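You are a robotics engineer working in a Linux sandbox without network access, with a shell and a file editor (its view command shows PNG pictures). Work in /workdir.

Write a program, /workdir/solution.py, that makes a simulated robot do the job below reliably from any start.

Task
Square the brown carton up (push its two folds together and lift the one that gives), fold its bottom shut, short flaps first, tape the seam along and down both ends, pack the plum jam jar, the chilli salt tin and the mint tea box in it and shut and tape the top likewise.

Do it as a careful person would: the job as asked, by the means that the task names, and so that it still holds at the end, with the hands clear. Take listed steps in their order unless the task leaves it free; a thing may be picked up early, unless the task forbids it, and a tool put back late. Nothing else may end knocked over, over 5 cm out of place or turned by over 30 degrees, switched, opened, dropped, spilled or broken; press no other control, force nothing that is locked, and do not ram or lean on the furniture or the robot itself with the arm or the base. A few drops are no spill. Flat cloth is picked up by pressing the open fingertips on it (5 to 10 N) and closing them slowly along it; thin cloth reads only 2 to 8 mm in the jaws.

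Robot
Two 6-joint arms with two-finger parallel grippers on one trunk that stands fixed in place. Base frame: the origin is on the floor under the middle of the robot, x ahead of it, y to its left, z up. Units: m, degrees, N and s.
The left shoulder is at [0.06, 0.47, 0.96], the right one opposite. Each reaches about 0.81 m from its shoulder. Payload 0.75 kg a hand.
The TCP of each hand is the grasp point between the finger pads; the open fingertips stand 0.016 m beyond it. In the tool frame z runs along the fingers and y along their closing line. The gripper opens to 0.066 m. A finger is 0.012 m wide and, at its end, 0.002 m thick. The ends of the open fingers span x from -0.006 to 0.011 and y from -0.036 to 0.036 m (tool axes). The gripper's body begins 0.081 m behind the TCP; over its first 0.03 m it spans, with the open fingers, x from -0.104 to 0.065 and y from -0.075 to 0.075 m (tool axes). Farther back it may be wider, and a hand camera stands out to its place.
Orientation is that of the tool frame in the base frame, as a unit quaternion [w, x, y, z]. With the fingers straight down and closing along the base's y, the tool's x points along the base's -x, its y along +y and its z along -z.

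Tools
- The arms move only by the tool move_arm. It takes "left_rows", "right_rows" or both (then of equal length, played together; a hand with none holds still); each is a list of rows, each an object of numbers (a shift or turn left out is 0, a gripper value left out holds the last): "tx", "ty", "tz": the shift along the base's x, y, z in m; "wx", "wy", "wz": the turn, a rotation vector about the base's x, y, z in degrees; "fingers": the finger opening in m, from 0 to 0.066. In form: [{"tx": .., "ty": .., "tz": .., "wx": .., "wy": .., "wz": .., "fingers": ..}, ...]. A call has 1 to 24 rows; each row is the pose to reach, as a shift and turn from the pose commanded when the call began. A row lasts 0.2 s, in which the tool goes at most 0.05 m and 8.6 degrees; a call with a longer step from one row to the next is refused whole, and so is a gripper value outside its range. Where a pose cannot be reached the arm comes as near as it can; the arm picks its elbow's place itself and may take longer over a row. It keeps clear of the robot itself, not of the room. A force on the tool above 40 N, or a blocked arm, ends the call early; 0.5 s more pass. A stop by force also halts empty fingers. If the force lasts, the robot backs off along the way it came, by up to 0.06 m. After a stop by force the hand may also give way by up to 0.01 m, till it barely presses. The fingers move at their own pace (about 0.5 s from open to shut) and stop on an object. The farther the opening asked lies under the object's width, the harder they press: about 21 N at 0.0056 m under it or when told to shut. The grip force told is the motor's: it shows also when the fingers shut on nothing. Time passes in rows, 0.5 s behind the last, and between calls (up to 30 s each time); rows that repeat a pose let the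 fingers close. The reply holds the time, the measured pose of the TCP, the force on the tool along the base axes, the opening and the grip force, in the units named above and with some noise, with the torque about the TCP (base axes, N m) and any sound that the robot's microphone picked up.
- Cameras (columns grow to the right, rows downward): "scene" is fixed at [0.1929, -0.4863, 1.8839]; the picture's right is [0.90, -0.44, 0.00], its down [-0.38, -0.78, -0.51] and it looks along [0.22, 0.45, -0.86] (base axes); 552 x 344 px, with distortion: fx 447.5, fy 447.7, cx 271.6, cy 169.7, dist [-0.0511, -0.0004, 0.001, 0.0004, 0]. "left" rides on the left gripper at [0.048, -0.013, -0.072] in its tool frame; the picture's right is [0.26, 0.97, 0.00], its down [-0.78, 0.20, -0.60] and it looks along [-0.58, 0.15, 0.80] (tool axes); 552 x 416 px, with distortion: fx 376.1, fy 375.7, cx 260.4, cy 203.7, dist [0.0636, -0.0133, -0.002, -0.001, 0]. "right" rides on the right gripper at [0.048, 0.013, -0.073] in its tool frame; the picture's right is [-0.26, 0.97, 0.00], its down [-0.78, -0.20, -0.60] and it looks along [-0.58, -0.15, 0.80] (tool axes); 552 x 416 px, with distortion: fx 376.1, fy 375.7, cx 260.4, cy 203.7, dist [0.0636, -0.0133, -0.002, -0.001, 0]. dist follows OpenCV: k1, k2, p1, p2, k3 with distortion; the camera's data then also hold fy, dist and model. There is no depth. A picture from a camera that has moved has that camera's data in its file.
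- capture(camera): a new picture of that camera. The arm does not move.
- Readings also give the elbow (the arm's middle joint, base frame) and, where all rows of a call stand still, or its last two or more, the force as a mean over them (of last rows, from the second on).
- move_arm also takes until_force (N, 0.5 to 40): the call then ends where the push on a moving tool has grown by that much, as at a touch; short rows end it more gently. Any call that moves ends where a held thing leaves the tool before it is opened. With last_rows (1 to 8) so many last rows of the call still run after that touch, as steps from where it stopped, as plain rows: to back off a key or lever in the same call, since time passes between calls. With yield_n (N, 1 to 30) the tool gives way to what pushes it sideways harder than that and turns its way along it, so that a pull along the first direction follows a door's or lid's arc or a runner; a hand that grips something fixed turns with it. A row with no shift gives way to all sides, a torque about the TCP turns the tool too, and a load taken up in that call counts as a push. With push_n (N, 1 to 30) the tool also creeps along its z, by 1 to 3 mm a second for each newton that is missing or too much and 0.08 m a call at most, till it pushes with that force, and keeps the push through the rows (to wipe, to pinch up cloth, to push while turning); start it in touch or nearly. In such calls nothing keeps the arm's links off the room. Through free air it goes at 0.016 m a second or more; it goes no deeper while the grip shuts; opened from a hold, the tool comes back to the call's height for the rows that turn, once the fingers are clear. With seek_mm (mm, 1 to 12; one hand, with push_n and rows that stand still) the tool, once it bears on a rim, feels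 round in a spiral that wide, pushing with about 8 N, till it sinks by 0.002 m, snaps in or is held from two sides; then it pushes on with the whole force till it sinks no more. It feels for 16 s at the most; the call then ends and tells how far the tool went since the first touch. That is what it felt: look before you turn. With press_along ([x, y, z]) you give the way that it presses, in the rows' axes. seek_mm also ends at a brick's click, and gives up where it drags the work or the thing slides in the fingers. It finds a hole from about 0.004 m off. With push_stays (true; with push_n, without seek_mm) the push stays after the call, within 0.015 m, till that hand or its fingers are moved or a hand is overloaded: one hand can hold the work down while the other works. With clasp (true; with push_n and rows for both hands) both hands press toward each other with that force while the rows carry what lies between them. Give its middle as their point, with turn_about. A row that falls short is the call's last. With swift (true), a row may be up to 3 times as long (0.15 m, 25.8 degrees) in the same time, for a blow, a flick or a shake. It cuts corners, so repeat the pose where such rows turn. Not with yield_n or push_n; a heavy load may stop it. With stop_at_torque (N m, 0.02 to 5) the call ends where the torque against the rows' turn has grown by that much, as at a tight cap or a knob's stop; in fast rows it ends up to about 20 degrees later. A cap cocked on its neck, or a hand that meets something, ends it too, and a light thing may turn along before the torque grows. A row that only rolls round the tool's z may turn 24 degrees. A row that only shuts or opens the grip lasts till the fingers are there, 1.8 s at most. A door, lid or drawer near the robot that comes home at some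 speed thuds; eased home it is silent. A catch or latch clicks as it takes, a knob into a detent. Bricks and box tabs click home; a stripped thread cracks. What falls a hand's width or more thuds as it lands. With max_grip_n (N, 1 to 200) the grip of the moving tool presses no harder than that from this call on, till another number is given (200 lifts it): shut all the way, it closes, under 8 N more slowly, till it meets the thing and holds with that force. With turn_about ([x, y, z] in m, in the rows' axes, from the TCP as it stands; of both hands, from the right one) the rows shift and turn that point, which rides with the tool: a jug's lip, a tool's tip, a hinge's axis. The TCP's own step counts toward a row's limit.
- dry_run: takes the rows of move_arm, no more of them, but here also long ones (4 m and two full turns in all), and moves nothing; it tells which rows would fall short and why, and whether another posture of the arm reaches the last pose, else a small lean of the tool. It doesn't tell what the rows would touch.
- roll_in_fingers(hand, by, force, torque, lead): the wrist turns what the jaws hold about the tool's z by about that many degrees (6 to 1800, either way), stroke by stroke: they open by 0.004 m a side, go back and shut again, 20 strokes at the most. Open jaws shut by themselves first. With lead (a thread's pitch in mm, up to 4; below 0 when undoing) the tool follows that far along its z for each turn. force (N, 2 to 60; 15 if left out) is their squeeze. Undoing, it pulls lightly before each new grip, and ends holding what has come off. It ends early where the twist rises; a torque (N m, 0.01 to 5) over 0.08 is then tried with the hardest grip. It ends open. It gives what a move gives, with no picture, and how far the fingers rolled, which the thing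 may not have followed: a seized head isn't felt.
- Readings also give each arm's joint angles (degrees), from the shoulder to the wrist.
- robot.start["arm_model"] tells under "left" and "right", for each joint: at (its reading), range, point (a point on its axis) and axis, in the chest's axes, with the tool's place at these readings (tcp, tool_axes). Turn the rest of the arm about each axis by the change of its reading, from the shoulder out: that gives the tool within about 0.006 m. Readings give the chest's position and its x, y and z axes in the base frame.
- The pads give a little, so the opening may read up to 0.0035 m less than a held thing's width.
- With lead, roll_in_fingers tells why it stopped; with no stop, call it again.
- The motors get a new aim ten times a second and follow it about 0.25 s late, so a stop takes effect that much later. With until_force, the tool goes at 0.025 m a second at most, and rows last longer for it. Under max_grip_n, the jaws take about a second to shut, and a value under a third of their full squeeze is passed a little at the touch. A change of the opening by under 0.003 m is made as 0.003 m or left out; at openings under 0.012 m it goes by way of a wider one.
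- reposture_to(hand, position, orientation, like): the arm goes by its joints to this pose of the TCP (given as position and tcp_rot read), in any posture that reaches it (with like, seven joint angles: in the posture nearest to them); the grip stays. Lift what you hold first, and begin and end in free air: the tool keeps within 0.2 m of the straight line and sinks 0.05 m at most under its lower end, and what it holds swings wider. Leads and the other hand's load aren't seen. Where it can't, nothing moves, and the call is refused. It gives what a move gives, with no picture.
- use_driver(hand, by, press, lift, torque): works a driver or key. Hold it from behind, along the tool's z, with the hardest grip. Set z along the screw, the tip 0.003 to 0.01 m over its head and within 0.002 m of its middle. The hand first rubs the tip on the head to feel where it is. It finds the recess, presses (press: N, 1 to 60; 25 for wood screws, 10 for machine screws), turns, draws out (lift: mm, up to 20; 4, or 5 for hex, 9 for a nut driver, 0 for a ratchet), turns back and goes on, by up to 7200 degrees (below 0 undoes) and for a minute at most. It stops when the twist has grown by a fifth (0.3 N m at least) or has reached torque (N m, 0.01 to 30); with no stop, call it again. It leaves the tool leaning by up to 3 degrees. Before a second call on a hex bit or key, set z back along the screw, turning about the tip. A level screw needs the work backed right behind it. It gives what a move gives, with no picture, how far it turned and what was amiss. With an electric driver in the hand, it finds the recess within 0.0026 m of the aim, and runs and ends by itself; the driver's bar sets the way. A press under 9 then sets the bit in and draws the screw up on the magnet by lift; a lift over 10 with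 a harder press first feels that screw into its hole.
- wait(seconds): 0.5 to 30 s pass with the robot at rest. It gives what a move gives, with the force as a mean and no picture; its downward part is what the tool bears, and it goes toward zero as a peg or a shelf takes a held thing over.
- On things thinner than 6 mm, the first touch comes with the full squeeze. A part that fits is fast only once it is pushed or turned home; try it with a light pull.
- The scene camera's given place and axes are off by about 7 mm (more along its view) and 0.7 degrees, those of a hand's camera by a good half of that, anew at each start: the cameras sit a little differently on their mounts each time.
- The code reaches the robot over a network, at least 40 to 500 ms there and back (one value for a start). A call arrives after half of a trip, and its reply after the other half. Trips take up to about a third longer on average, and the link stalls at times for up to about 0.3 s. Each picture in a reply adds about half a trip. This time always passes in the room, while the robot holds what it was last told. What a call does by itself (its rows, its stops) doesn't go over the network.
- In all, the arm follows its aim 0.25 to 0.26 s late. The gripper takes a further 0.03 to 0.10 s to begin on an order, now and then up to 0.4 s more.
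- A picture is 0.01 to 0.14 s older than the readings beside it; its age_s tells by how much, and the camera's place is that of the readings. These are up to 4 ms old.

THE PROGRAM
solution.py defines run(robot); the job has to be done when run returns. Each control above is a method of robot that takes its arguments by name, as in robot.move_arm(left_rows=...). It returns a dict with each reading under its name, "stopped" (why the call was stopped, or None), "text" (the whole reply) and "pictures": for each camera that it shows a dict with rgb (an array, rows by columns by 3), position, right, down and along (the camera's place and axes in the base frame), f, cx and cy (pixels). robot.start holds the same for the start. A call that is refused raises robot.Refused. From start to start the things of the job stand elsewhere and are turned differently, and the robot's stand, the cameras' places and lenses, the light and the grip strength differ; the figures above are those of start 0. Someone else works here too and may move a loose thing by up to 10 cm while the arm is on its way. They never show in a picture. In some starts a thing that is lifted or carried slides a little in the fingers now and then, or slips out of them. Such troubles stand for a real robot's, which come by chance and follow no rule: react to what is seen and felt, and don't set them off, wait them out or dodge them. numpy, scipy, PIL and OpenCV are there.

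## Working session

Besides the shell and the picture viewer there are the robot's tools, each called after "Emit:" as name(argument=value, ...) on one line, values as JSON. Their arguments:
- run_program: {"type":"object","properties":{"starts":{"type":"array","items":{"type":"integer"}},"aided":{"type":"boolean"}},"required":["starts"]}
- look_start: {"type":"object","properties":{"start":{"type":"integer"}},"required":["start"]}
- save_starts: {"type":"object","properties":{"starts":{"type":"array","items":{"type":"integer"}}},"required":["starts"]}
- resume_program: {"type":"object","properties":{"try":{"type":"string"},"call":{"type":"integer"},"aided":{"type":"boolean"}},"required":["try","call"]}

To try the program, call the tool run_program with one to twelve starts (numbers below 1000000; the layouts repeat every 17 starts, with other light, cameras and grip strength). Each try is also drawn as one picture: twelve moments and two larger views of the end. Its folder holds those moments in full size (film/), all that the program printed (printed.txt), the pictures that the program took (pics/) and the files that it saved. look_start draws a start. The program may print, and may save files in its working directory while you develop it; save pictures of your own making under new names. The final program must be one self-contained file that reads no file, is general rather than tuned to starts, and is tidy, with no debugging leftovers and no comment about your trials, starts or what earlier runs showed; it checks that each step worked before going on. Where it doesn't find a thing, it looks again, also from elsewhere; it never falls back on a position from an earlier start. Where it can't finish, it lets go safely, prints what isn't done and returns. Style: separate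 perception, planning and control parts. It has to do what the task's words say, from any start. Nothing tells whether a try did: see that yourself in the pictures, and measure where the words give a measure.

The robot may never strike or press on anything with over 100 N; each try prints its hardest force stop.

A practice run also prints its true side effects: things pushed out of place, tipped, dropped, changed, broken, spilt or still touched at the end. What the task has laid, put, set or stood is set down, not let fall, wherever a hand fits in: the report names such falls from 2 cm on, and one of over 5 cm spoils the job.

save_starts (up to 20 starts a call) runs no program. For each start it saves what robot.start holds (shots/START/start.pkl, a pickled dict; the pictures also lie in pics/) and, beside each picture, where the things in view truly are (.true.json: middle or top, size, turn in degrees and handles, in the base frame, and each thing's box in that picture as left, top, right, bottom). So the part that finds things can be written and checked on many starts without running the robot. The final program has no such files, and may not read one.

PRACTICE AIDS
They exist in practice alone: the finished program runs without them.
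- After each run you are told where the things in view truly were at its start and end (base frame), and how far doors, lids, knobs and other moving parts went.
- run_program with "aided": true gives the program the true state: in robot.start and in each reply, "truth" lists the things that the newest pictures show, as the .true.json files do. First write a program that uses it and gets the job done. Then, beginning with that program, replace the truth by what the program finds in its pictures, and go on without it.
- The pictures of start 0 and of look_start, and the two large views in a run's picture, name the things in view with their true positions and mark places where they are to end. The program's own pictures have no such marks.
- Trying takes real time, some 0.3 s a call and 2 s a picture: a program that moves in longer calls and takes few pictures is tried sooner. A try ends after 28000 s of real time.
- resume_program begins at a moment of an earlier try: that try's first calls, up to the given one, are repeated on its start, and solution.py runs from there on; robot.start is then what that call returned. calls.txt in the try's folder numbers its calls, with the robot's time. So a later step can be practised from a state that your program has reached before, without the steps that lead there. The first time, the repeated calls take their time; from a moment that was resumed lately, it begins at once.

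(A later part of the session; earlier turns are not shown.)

```bash
cd /workdir && ls && wc -l src/*.py && cat dev/mk.sh && (dev/mk.sh dev "" ; OMP_NUM_THREADS=1 timeout 560 python dev/m1.py 9 2 2>&1 | tail -30)
```

```text
dev
pics
runs
shots
solution.py
src
start0
tmp
   175 src/a_geometry.py
   168 src/b_models.py
   339 src/c_perception.py
   263 src/c_perception2.py
   162 src/d_planning.py
   316 src/d_planning2.py
   180 src/e_control.py
   787 src/f_job.py
  2390 total
#!/bin/bash
# mk.sh final | mk.sh dev [extra python text]
cd /workdir; cat src/[a-f]_*.py > solution.py
if [ "$1" = dev ]; then cat dev/harness.py >> solution.py; echo "$2" >> solution.py; fi
python -c "compile(open('solution.py').read(),'s','exec')"
9 t [4, 63, 91, 231, 270, 303, 323, 344, 365, 514, 514, 519] calls 266 cpu 15 {'take_gun/t:cartonr': -1, 'grip_handle:gunl': -1, 'take_gun:cartonr': -1, 'take_gun:backl': 6, 'lay:hands': 2, 'tape_near_end:hands': 5, 'tape_seam:hands': 9, 'release_handle:gunl': 10, 'turn_over:jointl': 10, 'set_down:cartonr': -2, 'shut_top:hands': 11, 'put_gun:backl': 7}
2 t [5, 65, 93, 232, 271, 304, 324, 347, 370, 519, 519, 523] calls 267 cpu 15 {'lay_out:jointr': 8, 'feel_table:thingsr': 8, 'take_gun/t:cartonr': -1, 'grip_handle:gunl': -2, 'take_gun:cartonr': -1, 'lay:hands': 2, 'tape_near_end:hands': 5, 'tape_seam:hands': 9, 'release_handle:gunl': 10, 'turn_over:jointl': 10, 'set_down:cartonr': -2, 'shut_top:hands': 11}
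```

View /workdir/tmp/m.png

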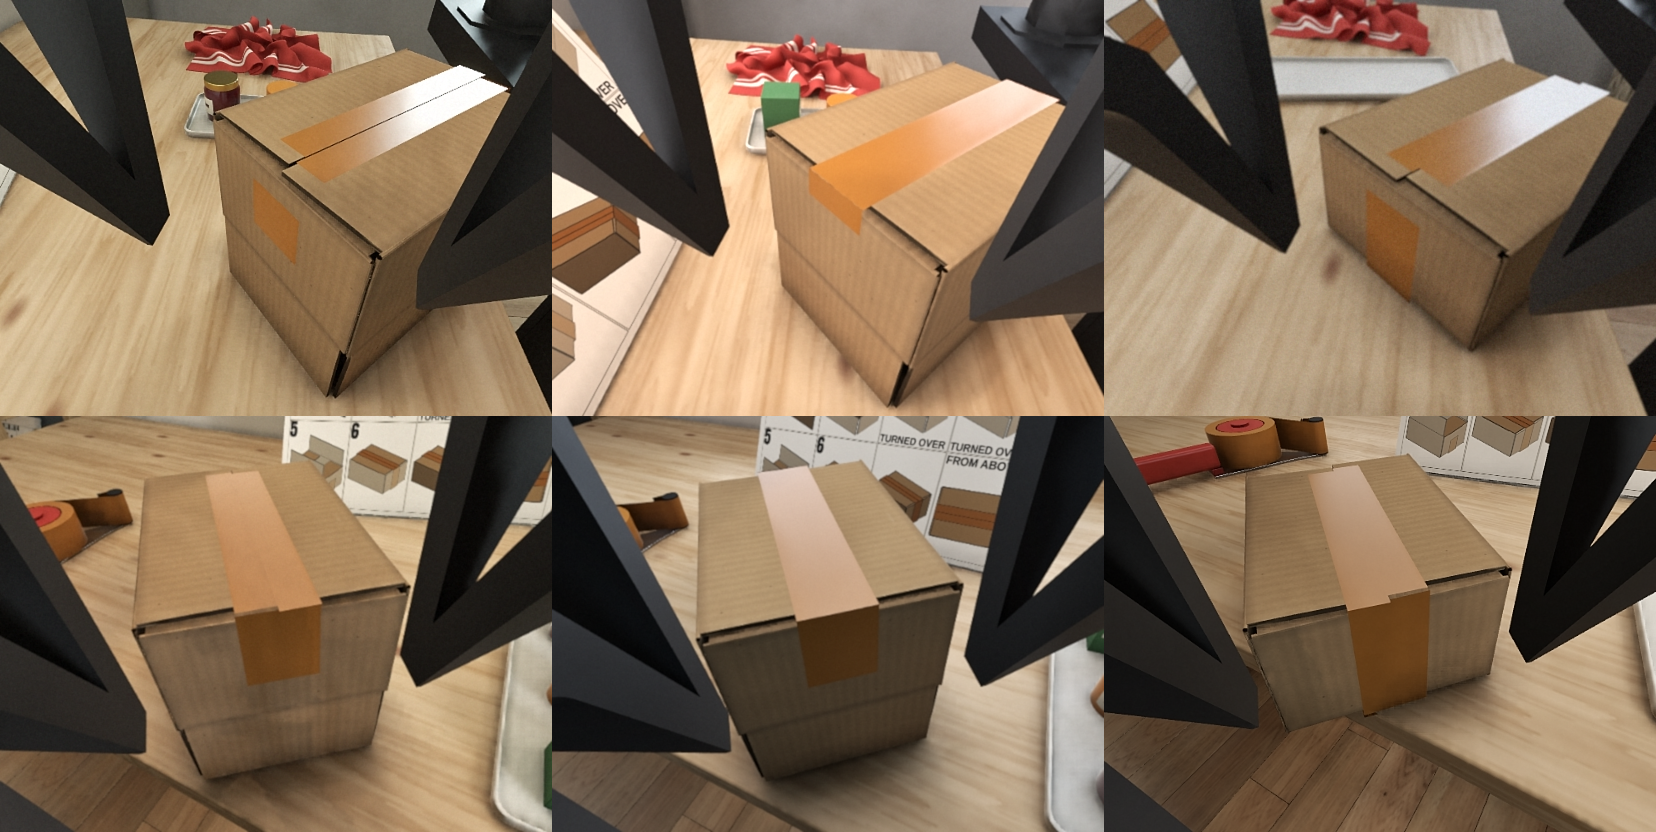

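```bash
cd /workdir && dev/mk.sh dev "" && cp -r src tmp/src_089 && tail -5 solution.py
```

```text
def from_step(j, name):
    names = [n for n, _ in j.steps()]
    for n, step in j.steps()[next(i for i, n in enumerate(names) if name in n):]:
        if not j.attempt(n, step): return
```

Emit:
run_program(starts=[184,201,173,176,260,261,262,263,264,265,266,267], aided=true)

```text
start 184: the program ran to its end; ended at 875 s after 500 calls; force stops 0; side effects: none; picture: runs/089_start184/film.png
truly, at the start (base frame, m): brown carton middle [0.445, 0.096, 0.742], turned -83.0 degrees; plum jam jar middle [0.391, -0.254, 0.775], turned -90.0 degrees; brown carton inside top [0.403, 0.091, 0.818], turned -83.0 degrees; chilli salt tin middle [0.481, -0.255, 0.77], turned -90.0 degrees; mint tea box middle [0.571, -0.255, 0.777], turned -90.0 degrees; brown carton left bottom flap middle [0.359, 0.115, 0.748], turned to 0.0 degrees (shut 90.0, open 0.0); brown carton left wall middle [0.441, 0.126, 0.748], turned to 2.0 degrees (shut 90.0, open 0.0); brown carton front bottom flap middle [0.359, 0.085, 0.742], turned to 0.0 degrees (shut 90.0, open 0.0); brown carton left top flap middle [0.523, 0.137, 0.748], turned to 0.0 degrees (shut 90.0, open 0.0); brown carton front top flap middle [0.531, 0.107, 0.742], turned to 0.0 degrees (shut 90.0, open 0.0); brown carton back bottom flap middle [0.379, -0.064, 0.751], turned to 0.0 degrees (shut 90.0, open 0.0); brown carton back wall middle [0.464, -0.052, 0.751], turned to 178.0 degrees (shut 90.0, open 0.0); brown carton back top flap middle [0.55, -0.041, 0.751], turned to 0.0 degrees (shut 90.0, open 0.0); red tape gun middle [0.514, 0.379, 0.769], turned 12.0 degrees
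truly, at the end (base frame, m): brown carton middle [0.444, -0.02, 0.79], turned -131.0 degrees
truly, parts that move: brown carton left bottom flap turns from 90 (shut) to 0 (open) degrees: 0 at the start, -0.6 to 153.9 on the way, 89.7 at the end; brown carton left wall turns from 90 (shut) to 0 (open) degrees: 2 at the start, 2 to 135 on the way, 87.4 at the end; brown carton front bottom flap turns from 90 (shut) to 0 (open) degrees: 0 at the start, 0 to 90.4 on the way, 90 at the end; brown carton left top flap turns from 90 (shut) to 0 (open) degrees: 0 at the start, -54.2 to 106.7 on the way, 90 at the end; brown carton front top flap turns from 90 (shut) to 0 (open) degrees: 0 at the start, -53.8 to 89.2 on the way, 89.2 at the end; brown carton back bottom flap turns from 90 (shut) to 0 (open) degrees: 0 at the start, 0 to 90.4 on the way, 90 at the end; brown carton back wall turns from 90 (shut) to 0 (open) degrees: 178 at the start, 45 to 178 on the way, 92.6 at the end; brown carton back top flap turns from 90 (shut) to 0 (open) degrees: 0 at the start, -45.1 to 90.3 on the way, 90.3 at the end
Trouble in packing the chilli salt tin: no free way for the right arm.
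The job is done.

start 201: the program ran to its end; ended at 793 s after 462 calls; force stops 0; side effects: none; picture: runs/089_start201/film.png
truly, at the start (base frame, m): brown carton middle [0.445, 0.096, 0.742], turned -83.0 degrees; plum jam jar middle [0.391, -0.254, 0.775], turned -90.0 degrees; brown carton inside top [0.403, 0.091, 0.818], turned -83.0 degrees; chilli salt tin middle [0.481, -0.255, 0.77], turned -90.0 degrees; mint tea box middle [0.571, -0.255, 0.777], turned -90.0 degrees; brown carton left bottom flap middle [0.359, 0.115, 0.748], turned to 0.0 degrees (shut 90.0, open 0.0); brown carton front bottom flap middle [0.359, 0.085, 0.742], turned to 0.0 degrees (shut 90.0, open 0.0); brown carton back bottom flap middle [0.379, -0.064, 0.751], turned to 0.0 degrees (shut 90.0, open 0.0); brown carton left wall middle [0.441, 0.126, 0.748], turned to 2.0 degrees (shut 90.0, open 0.0); pantry tray middle [0.481, -0.255, 0.746], turned -90.0 degrees; brown carton back wall middle [0.464, -0.052, 0.751], turned to 178.0 degrees (shut 90.0, open 0.0); brown carton left top flap middle [0.523, 0.137, 0.748], turned to 0.0 degrees (shut 90.0, open 0.0); brown carton front top flap middle [0.531, 0.107, 0.742], turned to 0.0 degrees (shut 90.0, open 0.0); brown carton back top flap middle [0.55, -0.041, 0.751], turned to 0.0 degrees (shut 90.0, open 0.0)
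truly, at the end (base frame, m): brown carton middle [0.451, -0.029, 0.79], turned -132.0 degrees
truly, parts that move: brown carton left bottom flap turns from 90 (shut) to 0 (open) degrees: 0 at the start, 0 to 152 on the way, 89.7 at the end; brown carton front bottom flap turns from 90 (shut) to 0 (open) degrees: 0 at the start, 0 to 90.4 on the way, 90 at the end; brown carton back bottom flap turns from 90 (shut) to 0 (open) degrees: 0 at the start, 0 to 90.4 on the way, 90 at the end; brown carton left wall turns from 90 (shut) to 0 (open) degrees: 2 at the start, 2 to 135 on the way, 87.4 at the end; brown carton back wall turns from 90 (shut) to 0 (open) degrees: 178 at the start, 45 to 178 on the way, 92.6 at the end; brown carton left top flap turns from 90 (shut) to 0 (open) degrees: 0 at the start, -53.5 to 106.9 on the way, 90 at the end; brown carton front top flap turns from 90 (shut) to 0 (open) degrees: 0 at the start, -47.6 to 90.3 on the way, 90.3 at the end; brown carton back top flap turns from 90 (shut) to 0 (open) degrees: 0 at the start, -45.4 to 90.3 on the way, 90.3 at the end
The job is done.

start 173: the program ran to its end; ended at 895 s after 502 calls; force stops 2, the hardest at 53 N; side effects: tape gun is still touched; picture: runs/089_start173/film.png
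truly, at the start (base frame, m): brown carton middle [0.315, 0.12, 0.742], turned -90.0 degrees; plum jam jar middle [0.255, -0.26, 0.775], turned -90.0 degrees; brown carton inside top [0.272, 0.12, 0.818], turned -90.0 degrees; chilli salt tin middle [0.345, -0.26, 0.77], turned -90.0 degrees; mint tea box middle [0.435, -0.26, 0.777], turned -90.0 degrees; brown carton back wall middle [0.314, -0.03, 0.751], turned to 178.0 degrees (shut 90.0, open 0.0); brown carton left wall middle [0.315, 0.15, 0.748], turned to 2.0 degrees (shut 90.0, open 0.0); brown carton left bottom flap middle [0.232, 0.15, 0.748], turned to 0.0 degrees (shut 90.0, open 0.0); brown carton back top flap middle [0.401, -0.03, 0.751], turned to 0.0 degrees (shut 90.0, open 0.0); brown carton front bottom flap middle [0.228, 0.12, 0.742], turned to 0.0 degrees (shut 90.0, open 0.0); pantry tray middle [0.345, -0.26, 0.746], turned -90.0 degrees; brown carton back bottom flap middle [0.228, -0.03, 0.751], turned to 0.0 degrees (shut 90.0, open 0.0); brown carton left top flap middle [0.397, 0.15, 0.748], turned to 0.0 degrees (shut 90.0, open 0.0); brown carton front top flap middle [0.401, 0.12, 0.742], turned to 0.0 degrees (shut 90.0, open 0.0); red tape gun middle [0.356, 0.4, 0.769], turned 0.0 degrees
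truly, at the end (base frame, m): brown carton middle [0.445, -0.061, 0.79], turned -146.0 degrees; red tape gun middle [0.397, 0.36, 0.829], turned -67.0 degrees; tea towel middle [0.434, -0.501, 0.752], its own corners [[0.291, -0.362, 0.741], [0.31, -0.605, 0.741], [0.562, -0.628, 0.741], [0.559, -0.395, 0.741]], 48% lying open; pantry tray middle [0.345, -0.26, 0.746], turned -90.0 degrees; brown carton back wall middle [0.353, 0.062, 0.79], turned to 92.6 degrees (shut 90.0, open 0.0); brown carton back top flap middle [0.374, 0.03, 0.838], turned to 90.3 degrees (shut 90.0, open 0.0); brown carton left top flap middle [0.456, 0.038, 0.834], turned to 90.0 degrees (shut 90.0, open 0.0)
truly, parts that move: brown carton back wall turns from 90 (shut) to 0 (open) degrees: 178 at the start, 45 to 178 on the way, 92.6 at the end; brown carton left wall turns from 90 (shut) to 0 (open) degrees: 2 at the start, 2 to 135 on the way, 87.4 at the end; brown carton left bottom flap turns from 90 (shut) to 0 (open) degrees: 0 at the start, -1.2 to 155.8 on the way, 89.7 at the end; brown carton back top flap turns from 90 (shut) to 0 (open) degrees: 0 at the start, -44 to 90.3 on the way, 90.3 at the end; brown carton front bottom flap turns from 90 (shut) to 0 (open) degrees: 0 at the start, 0 to 90.4 on the way, 90 at the end; brown carton back bottom flap turns from 90 (shut) to 0 (open) degrees: 0 at the start, 0 to 89.9 on the way, 89.9 at the end; brown carton left top flap turns from 90 (shut) to 0 (open) degrees: 0 at the start, -56.9 to 107.8 on the way, 90 at the end; brown carton front top flap turns from 90 (shut) to 0 (open) degrees: 0 at the start, -52.3 to 89.9 on the way, 89.9 at the end
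Trouble in shutting and taping its top: a move was cut short: stopped in row 15 (left hand): the held thing left the tool; the commanded pose is now the measured one.
Trouble in letting go: no free way for the left arm.
Trouble in letting go: a move was cut short: stopped in row 4 (left hand): the force on the tool passed its limit at 53 N (the readings are from after the stop); the commanded pose is now the measured one.
Trouble in letting go: a move was cut short: stopped in row 6 (left hand): the force on the tool passed its limit at 41 N (the readings are from after the stop); the commanded pose is now the measured one.
Not done: shutting and taping its top; putting the tape gun back; taking the hands away.

start 176: the program ran to its end; ended at 792 s after 512 calls; force stops 0; side effects: none; picture: runs/089_start176/film.png
truly, at the start (base frame, m): brown carton middle [0.365, 0.12, 0.742], turned -90.0 degrees; plum jam jar middle [0.478, -0.245, 0.775], turned 81.0 degrees; brown carton inside top [0.322, 0.12, 0.818], turned -90.0 degrees; chilli salt tin middle [0.389, -0.232, 0.77], turned 81.0 degrees; mint tea box middle [0.3, -0.219, 0.777], turned 81.0 degrees; brown carton back wall middle [0.364, -0.03, 0.751], turned to 178.0 degrees (shut 90.0, open 0.0); brown carton back bottom flap middle [0.278, -0.03, 0.751], turned to 0.0 degrees (shut 90.0, open 0.0); pantry tray middle [0.389, -0.232, 0.746], turned 81.0 degrees; brown carton left bottom flap middle [0.282, 0.15, 0.748], turned to 0.0 degrees (shut 90.0, open 0.0); brown carton front bottom flap middle [0.278, 0.12, 0.742], turned to 0.0 degrees (shut 90.0, open 0.0); brown carton left wall middle [0.365, 0.15, 0.748], turned to 2.0 degrees (shut 90.0, open 0.0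); brown carton back top flap middle [0.451, -0.03, 0.751], turned to 0.0 degrees (shut 90.0, open 0.0); brown carton left top flap middle [0.447, 0.15, 0.748], turned to 0.0 degrees (shut 90.0, open 0.0); brown carton front top flap middle [0.451, 0.12, 0.742], turned to 0.0 degrees (shut 90.0, open 0.0); red tape gun middle [0.406, 0.4, 0.769], turned 0.0 degrees
truly, at the end (base frame, m): brown carton middle [0.454, -0.029, 0.79], turned -127.0 degrees; tea towel middle [0.484, -0.501, 0.752], its own corners [[0.341, -0.362, 0.741], [0.36, -0.605, 0.741], [0.612, -0.628, 0.741], [0.609, -0.395, 0.741]], 48% lying open; red tape gun middle [0.408, 0.402, 0.769], turned 0.0 degrees
truly, parts that move: brown carton back wall turns from 90 (shut) to 0 (open) degrees: 178 at the start, 45 to 178 on the way, 90.2 at the end; brown carton back bottom flap turns from 90 (shut) to 0 (open) degrees: 0 at the start, 0 to 90.6 on the way, 90 at the end; brown carton left bottom flap turns from 90 (shut) to 0 (open) degrees: 0 at the start, -0.5 to 150.3 on the way, 89.7 at the end; brown carton front bottom flap turns from 90 (shut) to 0 (open) degrees: 0 at the start, 0 to 90.6 on the way, 90.1 at the end; brown carton left wall turns from 90 (shut) to 0 (open) degrees: 2 at the start, 2 to 135 on the way, 89.8 at the end; brown carton back top flap turns from 90 (shut) to 0 (open) degrees: 0 at the start, -47.2 to 90.3 on the way, 90.3 at the end; brown carton left top flap turns from 90 (shut) to 0 (open) degrees: 0 at the start, -51.3 to 109 on the way, 90 at the end; brown carton front top flap turns from 90 (shut) to 0 (open) degrees: 0 at the start, -49.8 to 90.3 on the way, 90.3 at the end
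Trouble in standing it bottom up: a joint of the right arm would meet its limit.
The job is done.

start 260: the program ran to its end; ended at 813 s after 508 calls; force stops 0; side effects: none; picture: runs/089_start260/film.png
truly, at the start (base frame, m): brown carton middle [0.379, 0.173, 0.742], turned -99.0 degrees; plum jam jar middle [0.368, -0.236, 0.775], turned -87.0 degrees; brown carton inside top [0.338, 0.18, 0.818], turned -99.0 degrees; chilli salt tin middle [0.458, -0.23, 0.77], turned -87.0 degrees; mint tea box middle [0.548, -0.225, 0.777], turned -87.0 degrees; brown carton right wall middle [0.35, -0.005, 0.744], turned to 2.0 degrees (shut 90.0, open 0.0); pantry tray middle [0.458, -0.23, 0.746], turned -87.0 degrees; brown carton left bottom flap middle [0.303, 0.216, 0.748], turned to 0.0 degrees (shut 90.0, open 0.0); brown carton back wall middle [0.355, 0.025, 0.751], turned to 178.0 degrees (shut 90.0, open 0.0); brown carton right top flap middle [0.431, -0.018, 0.744], turned to -0.0 degrees (shut 90.0, open 0.0); brown carton front bottom flap middle [0.294, 0.187, 0.742], turned to 0.0 degrees (shut 90.0, open 0.0); brown carton left wall middle [0.384, 0.203, 0.748], turned to 2.0 degrees (shut 90.0, open 0.0); brown carton back bottom flap middle [0.27, 0.039, 0.751], turned to 0.0 degrees (shut 90.0, open 0.0); brown carton back top flap middle [0.44, 0.011, 0.751], turned to 0.0 degrees (shut 90.0, open 0.0); brown carton left top flap middle [0.466, 0.189, 0.748], turned to 0.0 degrees (shut 90.0, open 0.0); brown carton front top flap middle [0.465, 0.159, 0.742], turned to 0.0 degrees (shut 90.0, open 0.0)
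truly, at the end (base frame, m): brown carton middle [0.461, -0.036, 0.79], turned -131.0 degrees; red tape gun middle [0.436, 0.427, 0.769], turned 1.0 degrees
truly, parts that move: brown carton right wall turns from 90 (shut) to 0 (open) degrees: 2 at the start, 2 to 92.5 on the way, 87.5 at the end; brown carton left bottom flap turns from 90 (shut) to 0 (open) degrees: 0 at the start, -1.1 to 154.8 on the way, 89.7 at the end; brown carton back wall turns from 90 (shut) to 0 (open) degrees: 178 at the start, 45 to 178 on the way, 92.5 at the end; brown carton right top flap turns from 90 (shut) to 0 (open) degrees: -0 at the start, -55.2 to 103.5 on the way, 90 at the end; brown carton front bottom flap turns from 90 (shut) to 0 (open) degrees: 0 at the start, 0 to 90.4 on the way, 90 at the end; brown carton left wall turns from 90 (shut) to 0 (open) degrees: 2 at the start, 2 to 135 on the way, 87.5 at the end; brown carton back bottom flap turns from 90 (shut) to 0 (open) degrees: 0 at the start, 0 to 90.4 on the way, 90 at the end; brown carton back top flap turns from 90 (shut) to 0 (open) degrees: 0 at the start, -53 to 90.3 on the way, 90.3 at the end
Trouble in spreading its top flaps: the top flaps do not stay spread.
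The job is done.

start 261: the program ran to its end; ended at 885 s after 553 calls; force stops 0; side effects: none; picture: runs/089_start261/film.png
truly, at the start (base frame, m): brown carton middle [0.365, 0.12, 0.742], turned -90.0 degrees; plum jam jar middle [0.478, -0.245, 0.775], turned 81.0 degrees; brown carton inside top [0.322, 0.12, 0.818], turned -90.0 degrees; chilli salt tin middle [0.389, -0.232, 0.77], turned 81.0 degrees; mint tea box middle [0.3, -0.219, 0.777], turned 81.0 degrees; brown carton back bottom flap middle [0.278, -0.03, 0.751], turned to 0.0 degrees (shut 90.0, open 0.0); brown carton back wall middle [0.364, -0.03, 0.751], turned to 178.0 degrees (shut 90.0, open 0.0); pantry tray middle [0.389, -0.232, 0.746], turned 81.0 degrees; brown carton left wall middle [0.365, 0.15, 0.748], turned to 2.0 degrees (shut 90.0, open 0.0); brown carton left bottom flap middle [0.282, 0.15, 0.748], turned to 0.0 degrees (shut 90.0, open 0.0); brown carton front bottom flap middle [0.278, 0.12, 0.742], turned to 0.0 degrees (shut 90.0, open 0.0); brown carton back top flap middle [0.451, -0.03, 0.751], turned to 0.0 degrees (shut 90.0, open 0.0); brown carton left top flap middle [0.447, 0.15, 0.748], turned to 0.0 degrees (shut 90.0, open 0.0); brown carton front top flap middle [0.451, 0.12, 0.742], turned to 0.0 degrees (shut 90.0, open 0.0); red tape gun middle [0.406, 0.4, 0.769], turned 0.0 degrees
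truly, at the end (base frame, m): brown carton middle [0.493, -0.044, 0.79], turned -125.0 degrees; tea towel middle [0.484, -0.501, 0.752], its own corners [[0.341, -0.362, 0.741], [0.36, -0.605, 0.741], [0.612, -0.628, 0.741], [0.609, -0.395, 0.741]], 48% lying open; red tape gun middle [0.409, 0.402, 0.769], turned 0.0 degrees
truly, parts that move: brown carton back bottom flap turns from 90 (shut) to 0 (open) degrees: 0 at the start, 0 to 90.4 on the way, 90 at the end; brown carton back wall turns from 90 (shut) to 0 (open) degrees: 178 at the start, 45 to 178 on the way, 92.6 at the end; brown carton left wall turns from 90 (shut) to 0 (open) degrees: 2 at the start, 2 to 135 on the way, 87.4 at the end; brown carton left bottom flap turns from 90 (shut) to 0 (open) degrees: 0 at the start, -0.1 to 149.8 on the way, 89.7 at the end; brown carton front bottom flap turns from 90 (shut) to 0 (open) degrees: 0 at the start, 0 to 90.4 on the way, 90 at the end; brown carton back top flap turns from 90 (shut) to 0 (open) degrees: 0 at the start, -46.8 to 90.3 on the way, 90.3 at the end; brown carton left top flap turns from 90 (shut) to 0 (open) degrees: 0 at the start, -53.5 to 109.7 on the way, 90 at the end; brown carton front top flap turns from 90 (shut) to 0 (open) degrees: 0 at the start, -48.5 to 90.3 on the way, 90.3 at the end
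Trouble in shutting and taping its bottom: a move was cut short: stopped in row 2 (left hand): the held thing left the tool; the commanded pose is now the measured one.
Trouble in shutting and taping its top: the roller is not to be seen by the seam.
The job is done.

start 262: the program ran to its end; ended at 931 s after 486 calls; force stops 0; side effects: none; picture: runs/089_start262/film.png
truly, at the start (base frame, m): brown carton middle [0.355, 0.087, 0.742], turned -9.0 degrees; plum jam jar middle [0.253, -0.251, 0.775], turned -114.0 degrees; brown carton inside top [0.348, 0.046, 0.818], turned -9.0 degrees; chilli salt tin middle [0.335, -0.288, 0.77], turned -114.0 degrees; mint tea box middle [0.418, -0.324, 0.777], turned -114.0 degrees; pantry tray middle [0.335, -0.288, 0.746], turned -114.0 degrees; brown carton left wall middle [0.325, 0.092, 0.748], turned to 2.0 degrees (shut 90.0, open 0.0); brown carton left bottom flap middle [0.312, 0.01, 0.748], turned to 0.0 degrees (shut 90.0, open 0.0); brown carton left top flap middle [0.338, 0.173, 0.748], turned to 0.0 degrees (shut 90.0, open 0.0); brown carton front bottom flap middle [0.342, 0.002, 0.742], turned to 0.0 degrees (shut 90.0, open 0.0); brown carton front top flap middle [0.368, 0.172, 0.742], turned to 0.0 degrees (shut 90.0, open 0.0); brown carton back bottom flap middle [0.49, -0.021, 0.751], turned to 0.0 degrees (shut 90.0, open 0.0); brown carton back wall middle [0.503, 0.064, 0.751], turned to 178.0 degrees (shut 90.0, open 0.0); brown carton back top flap middle [0.516, 0.149, 0.751], turned to 0.0 degrees (shut 90.0, open 0.0); brown carton right bottom flap middle [0.52, -0.022, 0.744], turned to -0.0 degrees (shut 90.0, open 0.0); tea towel middle [0.434,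 -0.551, 0.752], its own corners [[0.291, -0.412, 0.741], [0.31, -0.655, 0.741], [0.562, -0.678, 0.741], [0.559, -0.445, 0.741]], 48% lying open
truly, at the end (base frame, m): brown carton middle [0.452, -0.039, 0.79], turned -138.0 degrees; tea towel middle [0.434, -0.551, 0.752], its own corners [[0.291, -0.412, 0.741], [0.31, -0.655, 0.741], [0.562, -0.678, 0.741], [0.559, -0.445, 0.741]], 48% lying open; red tape gun middle [0.332, 0.379, 0.769], turned 22.0 degrees
truly, parts that move: brown carton left wall turns from 90 (shut) to 0 (open) degrees: 2 at the start, 2 to 132.1 on the way, 87.4 at the end; brown carton left bottom flap turns from 90 (shut) to 0 (open) degrees: 0 at the start, -0.1 to 153.1 on the way, 89.7 at the end; brown carton left top flap turns from 90 (shut) to 0 (open) degrees: 0 at the start, -53.4 to 107.5 on the way, 90 at the end; brown carton front bottom flap turns from 90 (shut) to 0 (open) degrees: 0 at the start, 0 to 90.5 on the way, 89.9 at the end; brown carton front top flap turns from 90 (shut) to 0 (open) degrees: 0 at the start, -40.5 to 90.3 on the way, 90.3 at the end; brown carton back bottom flap turns from 90 (shut) to 0 (open) degrees: 0 at the start, -1 to 90 on the way, 90 at the end; brown carton back wall turns from 90 (shut) to 0 (open) degrees: 178 at the start, 47.9 to 178 on the way, 92.6 at the end; brown carton back top flap turns from 90 (shut) to 0 (open) degrees: 0 at the start, -53.6 to 90.3 on the way, 90.3 at the end
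The job is done.

start 263: the program ran to its end; ended at 891 s after 509 calls; force stops 0; side effects: none; picture: runs/089_start263/film.png
truly, at the start (base frame, m): plum jam jar middle [0.368, -0.228, 0.775], turned -102.0 degrees; brown carton inside top [0.318, 0.139, 0.818], turned -109.0 degrees; chilli salt tin middle [0.456, -0.246, 0.77], turned -102.0 degrees; mint tea box middle [0.544, -0.264, 0.777], turned -102.0 degrees; brown carton left wall middle [0.368, 0.154, 0.748], turned to 2.0 degrees (shut 90.0, open 0.0); brown carton left top flap middle [0.446, 0.127, 0.748], turned to 0.0 degrees (shut 90.0, open 0.0); brown carton front top flap middle [0.44, 0.097, 0.742], turned to 0.0 degrees (shut 90.0, open 0.0); brown carton left bottom flap middle [0.29, 0.181, 0.748], turned to 0.0 degrees (shut 90.0, open 0.0); brown carton front bottom flap middle [0.277, 0.154, 0.742], turned to 0.0 degrees (shut 90.0, open 0.0); brown carton back wall middle [0.309, -0.016, 0.751], turned to 178.0 degrees (shut 90.0, open 0.0); brown carton back top flap middle [0.391, -0.045, 0.751], turned to 0.0 degrees (shut 90.0, open 0.0); brown carton back bottom flap middle [0.228, 0.012, 0.751], turned to 0.0 degrees (shut 90.0, open 0.0); brown carton right top flap middle [0.377, -0.072, 0.744], turned to -0.0 degrees (shut 90.0, open 0.0); pantry tray middle [0.456, -0.246, 0.746], turned -102.0 degrees; red tape gun middle [0.448, 0.439, 0.769], turned -22.0 degrees; leaflet middle [0.758, 0.068, 0.873], turned -82.0 degrees
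truly, at the end (base frame, m): brown carton middle [0.454, -0.036, 0.79], turned -135.0 degrees; tea towel middle [0.484, -0.501, 0.752], its own corners [[0.341, -0.362, 0.741], [0.36, -0.605, 0.741], [0.612, -0.628, 0.741], [0.609, -0.395, 0.741]], 48% lying open; red tape gun middle [0.451, 0.439, 0.769], turned -23.0 degrees
truly, parts that move: brown carton left wall turns from 90 (shut) to 0 (open) degrees: 2 at the start, 2 to 135 on the way, 87.4 at the end; brown carton left top flap turns from 90 (shut) to 0 (open) degrees: 0 at the start, -52.7 to 107.1 on the way, 90 at the end; brown carton front top flap turns from 90 (shut) to 0 (open) degrees: 0 at the start, -56 to 90 on the way, 90 at the end; brown carton left bottom flap turns from 90 (shut) to 0 (open) degrees: 0 at the start, -0.7 to 152.7 on the way, 89.7 at the end; brown carton front bottom flap turns from 90 (shut) to 0 (open) degrees: 0 at the start, 0 to 90.5 on the way, 90 at the end; brown carton back wall turns from 90 (shut) to 0 (open) degrees: 178 at the start, 45 to 178 on the way, 92.6 at the end; brown carton back top flap turns from 90 (shut) to 0 (open) degrees: 0 at the start, -43.8 to 90.3 on the way, 90.3 at the end; brown carton back bottom flap turns from 90 (shut) to 0 (open) degrees: 0 at the start, 0 to 90 on the way, 90 at the end
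The job is done.

start 264: the program ran to its end; ended at 752 s after 463 calls; force stops 0; side effects: none; picture: runs/089_start264/film.png
truly, at the start (base frame, m): brown carton middle [0.415, 0.07, 0.742], turned -90.0 degrees; plum jam jar middle [0.583, -0.303, 0.775], turned 97.0 degrees; brown carton inside top [0.372, 0.07, 0.818], turned -90.0 degrees; chilli salt tin middle [0.494, -0.313, 0.77], turned 97.0 degrees; mint tea box middle [0.404, -0.324, 0.777], turned 97.0 degrees; brown carton left bottom flap middle [0.332, 0.1, 0.748], turned to 0.0 degrees (shut 90.0, open 0.0); brown carton front bottom flap middle [0.328, 0.07, 0.742], turned to 0.0 degrees (shut 90.0, open 0.0); brown carton left wall middle [0.415, 0.1, 0.748], turned to 2.0 degrees (shut 90.0, open 0.0); brown carton left top flap middle [0.497, 0.1, 0.748], turned to 0.0 degrees (shut 90.0, open 0.0); brown carton back bottom flap middle [0.328, -0.08, 0.751], turned to 0.0 degrees (shut 90.0, open 0.0); brown carton front top flap middle [0.501, 0.07, 0.742], turned to 0.0 degrees (shut 90.0, open 0.0); brown carton back wall middle [0.414, -0.08, 0.751], turned to 178.0 degrees (shut 90.0, open 0.0); pantry tray middle [0.494, -0.313, 0.746], turned 97.0 degrees; brown carton right wall middle [0.414, -0.11, 0.744], turned to 2.0 degrees (shut 90.0, open 0.0); brown carton back top flap middle [0.501, -0.08, 0.751], turned to 0.0 degrees (shut 90.0, open 0.0); brown carton right top flap middle [0.497, -0.11, 0.744], turned to -0.0 degrees (shut 90.0, open 0.0)
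truly, at the end (base frame, m): brown carton middle [0.454, -0.03, 0.79], turned -131.0 degrees; tea towel middle [0.534, -0.551, 0.752], its own corners [[0.391, -0.412, 0.741], [0.41, -0.655, 0.741], [0.662, -0.678, 0.741], [0.659, -0.445, 0.741]], 48% lying open
truly, parts that move: brown carton left bottom flap turns from 90 (shut) to 0 (open) degrees: 0 at the start, -1.2 to 151.6 on the way, 89.7 at the end; brown carton front bottom flap turns from 90 (shut) to 0 (open) degrees: 0 at the start, 0 to 90.5 on the way, 90 at the end; brown carton left wall turns from 90 (shut) to 0 (open) degrees: 2 at the start, 2 to 135 on the way, 87.5 at the end; brown carton left top flap turns from 90 (shut) to 0 (open) degrees: 0 at the start, -51.7 to 109.6 on the way, 90 at the end; brown carton back bottom flap turns from 90 (shut) to 0 (open) degrees: 0 at the start, 0 to 90.4 on the way, 90.3 at the end; brown carton front top flap turns from 90 (shut) to 0 (open) degrees: 0 at the start, -55.8 to 90.3 on the way, 90.3 at the end; brown carton back wall turns from 90 (shut) to 0 (open) degrees: 178 at the start, 45 to 178 on the way, 92.5 at the end; brown carton right wall turns from 90 (shut) to 0 (open) degrees: 2 at the start, 2 to 92.4 on the way, 87.5 at the end
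The job is done.

start 265: the program ran to its end; ended at 594 s after 368 calls; force stops 1, the hardest at 48 N; side effects: none; picture: runs/089_start265/film.png
truly, at the start (base frame, m): plum jam jar middle [0.274, -0.305, 0.775], turned -83.0 degrees; brown carton inside top [0.354, 0.06, 0.818], turned -101.0 degrees; chilli salt tin middle [0.364, -0.293, 0.77], turned -83.0 degrees; mint tea box middle [0.453, -0.281, 0.777], turned -83.0 degrees; brown carton left bottom flap middle [0.32, 0.097, 0.748], turned to 0.0 degrees (shut 90.0, open 0.0); brown carton left wall middle [0.401, 0.081, 0.748], turned to 2.0 degrees (shut 90.0, open 0.0); brown carton front bottom flap middle [0.311, 0.068, 0.742], turned to 0.0 degrees (shut 90.0, open 0.0); brown carton left top flap middle [0.482, 0.066, 0.748], turned to 0.0 degrees (shut 90.0, open 0.0); brown carton back bottom flap middle [0.282, -0.079, 0.751], turned to 0.0 degrees (shut 90.0, open 0.0); brown carton front top flap middle [0.48, 0.035, 0.742], turned to 0.0 degrees (shut 90.0, open 0.0); brown carton back wall middle [0.367, -0.095, 0.751], turned to 178.0 degrees (shut 90.0, open 0.0); brown carton right wall middle [0.361, -0.125, 0.744], turned to 2.0 degrees (shut 90.0, open 0.0); brown carton back top flap middle [0.451, -0.112, 0.751], turned to 0.0 degrees (shut 90.0, open 0.0); pantry tray middle [0.364, -0.293, 0.746], turned -83.0 degrees; brown carton right top flap middle [0.442, -0.141, 0.744], turned to -0.0 degrees (shut 90.0, open 0.0); red tape gun middle [0.455, 0.326, 0.769], turned -3.0 degrees
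truly, at the end (base frame, m): brown carton middle [0.34, 0.079, 0.864], turned -136.0 degrees; plum jam jar middle [0.274, -0.305, 0.775], turned -83.0 degrees; brown carton inside top [0.393, 0.023, 0.906], turned -136.0 degrees; chilli salt tin middle [0.364, -0.293, 0.77], turned -83.0 degrees; mint tea box middle [0.453, -0.281, 0.777], turned -83.0 degrees; red tape gun middle [0.409, 0.449, 0.769], turned 8.0 degrees; tea towel middle [0.484, -0.551, 0.752], its own corners [[0.341, -0.412, 0.741], [0.36, -0.655, 0.741], [0.612, -0.678, 0.741], [0.609, -0.445, 0.741]], 48% lying open; pantry tray middle [0.364, -0.293, 0.746], turned -83.0 degrees; brown carton front bottom flap middle [0.366, 0.051, 0.912], turned to 90.5 degrees (shut 90.0, open 0.0); brown carton left bottom flap middle [0.442, 0.071, 0.906], turned to 92.8 degrees (shut 90.0, open 0.0)
truly, parts that move: brown carton left bottom flap turns from 90 (shut) to 0 (open) degrees: 0 at the start, -0.5 to 153.4 on the way, 92.8 at the end; brown carton left wall turns from 90 (shut) to 0 (open) degrees: 2 at the start, 2 to 135 on the way, 89.7 at the end; brown carton front bottom flap turns from 90 (shut) to 0 (open) degrees: 0 at the start, 0 to 90.6 on the way, 90.5 at the end; brown carton left top flap turns from 90 (shut) to 0 (open) degrees: 0 at the start, 0 to 0 on the way, 0 at the end; brown carton back bottom flap turns from 90 (shut) to 0 (open) degrees: 0 at the start, 0 to 90.6 on the way, 90.4 at the end; brown carton front top flap turns from 90 (shut) to 0 (open) degrees: 0 at the start, -0.7 to 4.2 on the way, 1.2 at the end; brown carton back wall turns from 90 (shut) to 0 (open) degrees: 178 at the start, 45 to 178 on the way, 90.3 at the end; brown carton right wall turns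 from 90 (shut) to 0 (open) degrees: 2 at the start, 2 to 92.4 on the way, 89.7 at the end
Trouble in turning it over: a move was cut short: stopped in row 5 (left hand): the force on the tool passed its limit at 48 N (the readings are from after the stop); the commanded pose is now the measured one.
Trouble in turning it over: the carton is not at its work place.
Trouble in turning it over: the carton is not at its work place.
Trouble in turning it over: the carton is not at its work place.
Not done: turning it over; spreading its top flaps; packing the plum jam jar; packing the chilli salt tin; packing the mint tea box; shutting and taping its top; putting the tape gun back; taking the hands away.

start 266: the program ran to its end; ended at 463 s after 259 calls; force stops 1, the hardest at 46 N; side effects: none; picture: runs/089_start266/film.png
truly, at the start (base frame, m): brown carton middle [0.471, 0.203, 0.742], turned -92.0 degrees; plum jam jar middle [0.646, -0.296, 0.775], turned 81.0 degrees; brown carton inside top [0.429, 0.205, 0.818], turned -92.0 degrees; chilli salt tin middle [0.557, -0.282, 0.77], turned 81.0 degrees; mint tea box middle [0.468, -0.268, 0.777], turned 81.0 degrees; brown carton right bottom flap middle [0.383, 0.026, 0.744], turned to -0.0 degrees (shut 90.0, open 0.0); brown carton left bottom flap middle [0.39, 0.236, 0.748], turned to 0.0 degrees (shut 90.0, open 0.0); brown carton front bottom flap middle [0.385, 0.206, 0.742], turned to 0.0 degrees (shut 90.0, open 0.0); brown carton right wall middle [0.465, 0.023, 0.744], turned to 2.0 degrees (shut 90.0, open 0.0); brown carton back bottom flap middle [0.38, 0.056, 0.751], turned to 0.0 degrees (shut 90.0, open 0.0); brown carton left wall middle [0.472, 0.233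, 0.748], turned to 2.0 degrees (shut 90.0, open 0.0); brown carton back wall middle [0.466, 0.053, 0.751], turned to 178.0 degrees (shut 90.0, open 0.0); brown carton right top flap middle [0.548, 0.02, 0.744], turned to -0.0 degrees (shut 90.0, open 0.0); pantry tray middle [0.557, -0.282, 0.746], turned 81.0 degrees; brown carton back top flap middle [0.553, 0.05, 0.751], turned to 0.0 degrees (shut 90.0, open 0.0); brown carton left top flap middle [0.555, 0.23, 0.748], turned to 0.0 degrees (shut 90.0, open 0.0)
truly, at the end (base frame, m): brown carton middle [0.337, 0.093, 0.864], turned -136.0 degrees; plum jam jar middle [0.646, -0.296, 0.775], turned 81.0 degrees; brown carton inside top [0.391, 0.039, 0.906], turned -136.0 degrees; chilli salt tin middle [0.557, -0.282, 0.77], turned 81.0 degrees; mint tea box middle [0.468, -0.268, 0.777], turned 81.0 degrees; red tape gun middle [0.412, 0.458, 0.789], turned -84.0 degrees; tea towel middle [0.534, -0.501, 0.752], its own corners [[0.391, -0.362, 0.741], [0.41, -0.605, 0.741], [0.662, -0.628, 0.741], [0.659, -0.395, 0.741]], 48% lying open; pantry tray middle [0.557, -0.282, 0.746], turned 81.0 degrees; brown carton front bottom flap middle [0.364, 0.066, 0.912], turned to 90.4 degrees (shut 90.0, open 0.0)
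truly, parts that move: brown carton right bottom flap turns from 90 (shut) to 0 (open) degrees: -0 at the start, -0.9 to 155.5 on the way, 93.1 at the end; brown carton left bottom flap turns from 90 (shut) to 0 (open) degrees: 0 at the start, -1.3 to 152.7 on the way, 91 at the end; brown carton front bottom flap turns from 90 (shut) to 0 (open) degrees: 0 at the start, 0 to 90.4 on the way, 90.4 at the end; brown carton right wall turns from 90 (shut) to 0 (open) degrees: 2 at the start, 2 to 92.5 on the way, 87.5 at the end; brown carton back bottom flap turns from 90 (shut) to 0 (open) degrees: 0 at the start, 0 to 90 on the way, 90 at the end; brown carton left wall turns from 90 (shut) to 0 (open) degrees: 2 at the start, 2 to 135 on the way, 87.5 at the end; brown carton back wall turns from 90 (shut) to 0 (open) degrees: 178 at the start, 45 to 178 on the way, 92.5 at the end; brown carton right top flap turns from 90 (shut) to 0 (open) degrees: -0 at the start, -0 to -0 on the way, -0 at the end
Trouble in shutting and taping its bottom: a move was cut short: stopped in row 21 (left hand): the held thing left the tool; the commanded pose is now the measured one.
Trouble in letting go: a move was cut short: out of reach.
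Trouble in letting go: a move was cut short: stopped in row 5 (left hand): the force on the tool passed its limit at 46 N (the readings are from after the stop); the commanded pose is now the measured one.
Trouble in letting go: a move was cut short: out of reach.
Not done: shutting and taping its bottom; turning it over; spreading its top flaps; packing the plum jam jar; packing the chilli salt tin; packing the mint tea box; shutting and taping its top; putting the tape gun back; taking the hands away.

start 267: the program ran to its end; ended at 1390 s after 837 calls; force stops 0; side effects: none; picture: runs/089_start267/film.png
truly, at the start (base frame, m): brown carton middle [0.457, 0.08, 0.742], turned -90.0 degrees; plum jam jar middle [0.616, -0.231, 0.775], turned 102.0 degrees; brown carton inside top [0.415, 0.08, 0.818], turned -90.0 degrees; chilli salt tin middle [0.528, -0.25, 0.77], turned 102.0 degrees; mint tea box middle [0.44, -0.268, 0.777], turned 102.0 degrees; brown carton back bottom flap middle [0.371, -0.07, 0.751], turned to 0.0 degrees (shut 90.0, open 0.0); brown carton left bottom flap middle [0.374, 0.11, 0.748], turned to 0.0 degrees (shut 90.0, open 0.0); brown carton front bottom flap middle [0.37, 0.08, 0.742], turned to 0.0 degrees (shut 90.0, open 0.0); brown carton back wall middle [0.457, -0.07, 0.751], turned to 178.0 degrees (shut 90.0, open 0.0); brown carton left wall middle [0.457, 0.11, 0.748], turned to 2.0 degrees (shut 90.0, open 0.0); brown carton back top flap middle [0.543, -0.07, 0.751], turned to 0.0 degrees (shut 90.0, open 0.0); pantry tray middle [0.528, -0.25, 0.746], turned 102.0 degrees; brown carton left top flap middle [0.539, 0.11, 0.748], turned to 0.0 degrees (shut 90.0, open 0.0); brown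 carton front top flap middle [0.543, 0.08, 0.742], turned to 0.0 degrees (shut 90.0, open 0.0)
truly, at the end (base frame, m): brown carton middle [0.488, -0.047, 0.79], turned -127.0 degrees; red tape gun middle [0.419, 0.447, 0.769], turned 7.0 degrees; tea towel middle [0.584, -0.5, 0.752], its own corners [[0.441, -0.361, 0.741], [0.46, -0.604, 0.741], [0.712, -0.627, 0.741], [0.709, -0.395, 0.741]], 48% lying open; pantry tray middle [0.528, -0.249, 0.746], turned 102.0 degrees
truly, parts that move: brown carton back bottom flap turns from 90 (shut) to 0 (open) degrees: 0 at the start, 0 to 90.4 on the way, 90 at the end; brown carton left bottom flap turns from 90 (shut) to 0 (open) degrees: 0 at the start, -1.1 to 155.3 on the way, 89.7 at the end; brown carton front bottom flap turns from 90 (shut) to 0 (open) degrees: 0 at the start, 0 to 90.4 on the way, 90 at the end; brown carton back wall turns from 90 (shut) to 0 (open) degrees: 178 at the start, 45 to 178 on the way, 92.6 at the end; brown carton left wall turns from 90 (shut) to 0 (open) degrees: 2 at the start, 2 to 135 on the way, 87.4 at the end; brown carton back top flap turns from 90 (shut) to 0 (open) degrees: 0 at the start, -44.7 to 90.3 on the way, 90.3 at the end; brown carton left top flap turns from 90 (shut) to 0 (open) degrees: 0 at the start, -54 to 108.6 on the way, 90 at the end; brown carton front top flap turns from 90 (shut) to 0 (open) degrees: 0 at the start, -51.3 to 90.3 on the way, 89.8 at the end
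Trouble in shutting and taping its top: tape is lacking at the far end.
Trouble in shutting and taping its top: tape is lacking at the far end.
Trouble in shutting and taping its top: tape is lacking at the far end.
Trouble in shutting and taping its top: the tape does not stick to the top.
Not done: shutting and taping its top; putting the tape gun back; taking the hands away.
```

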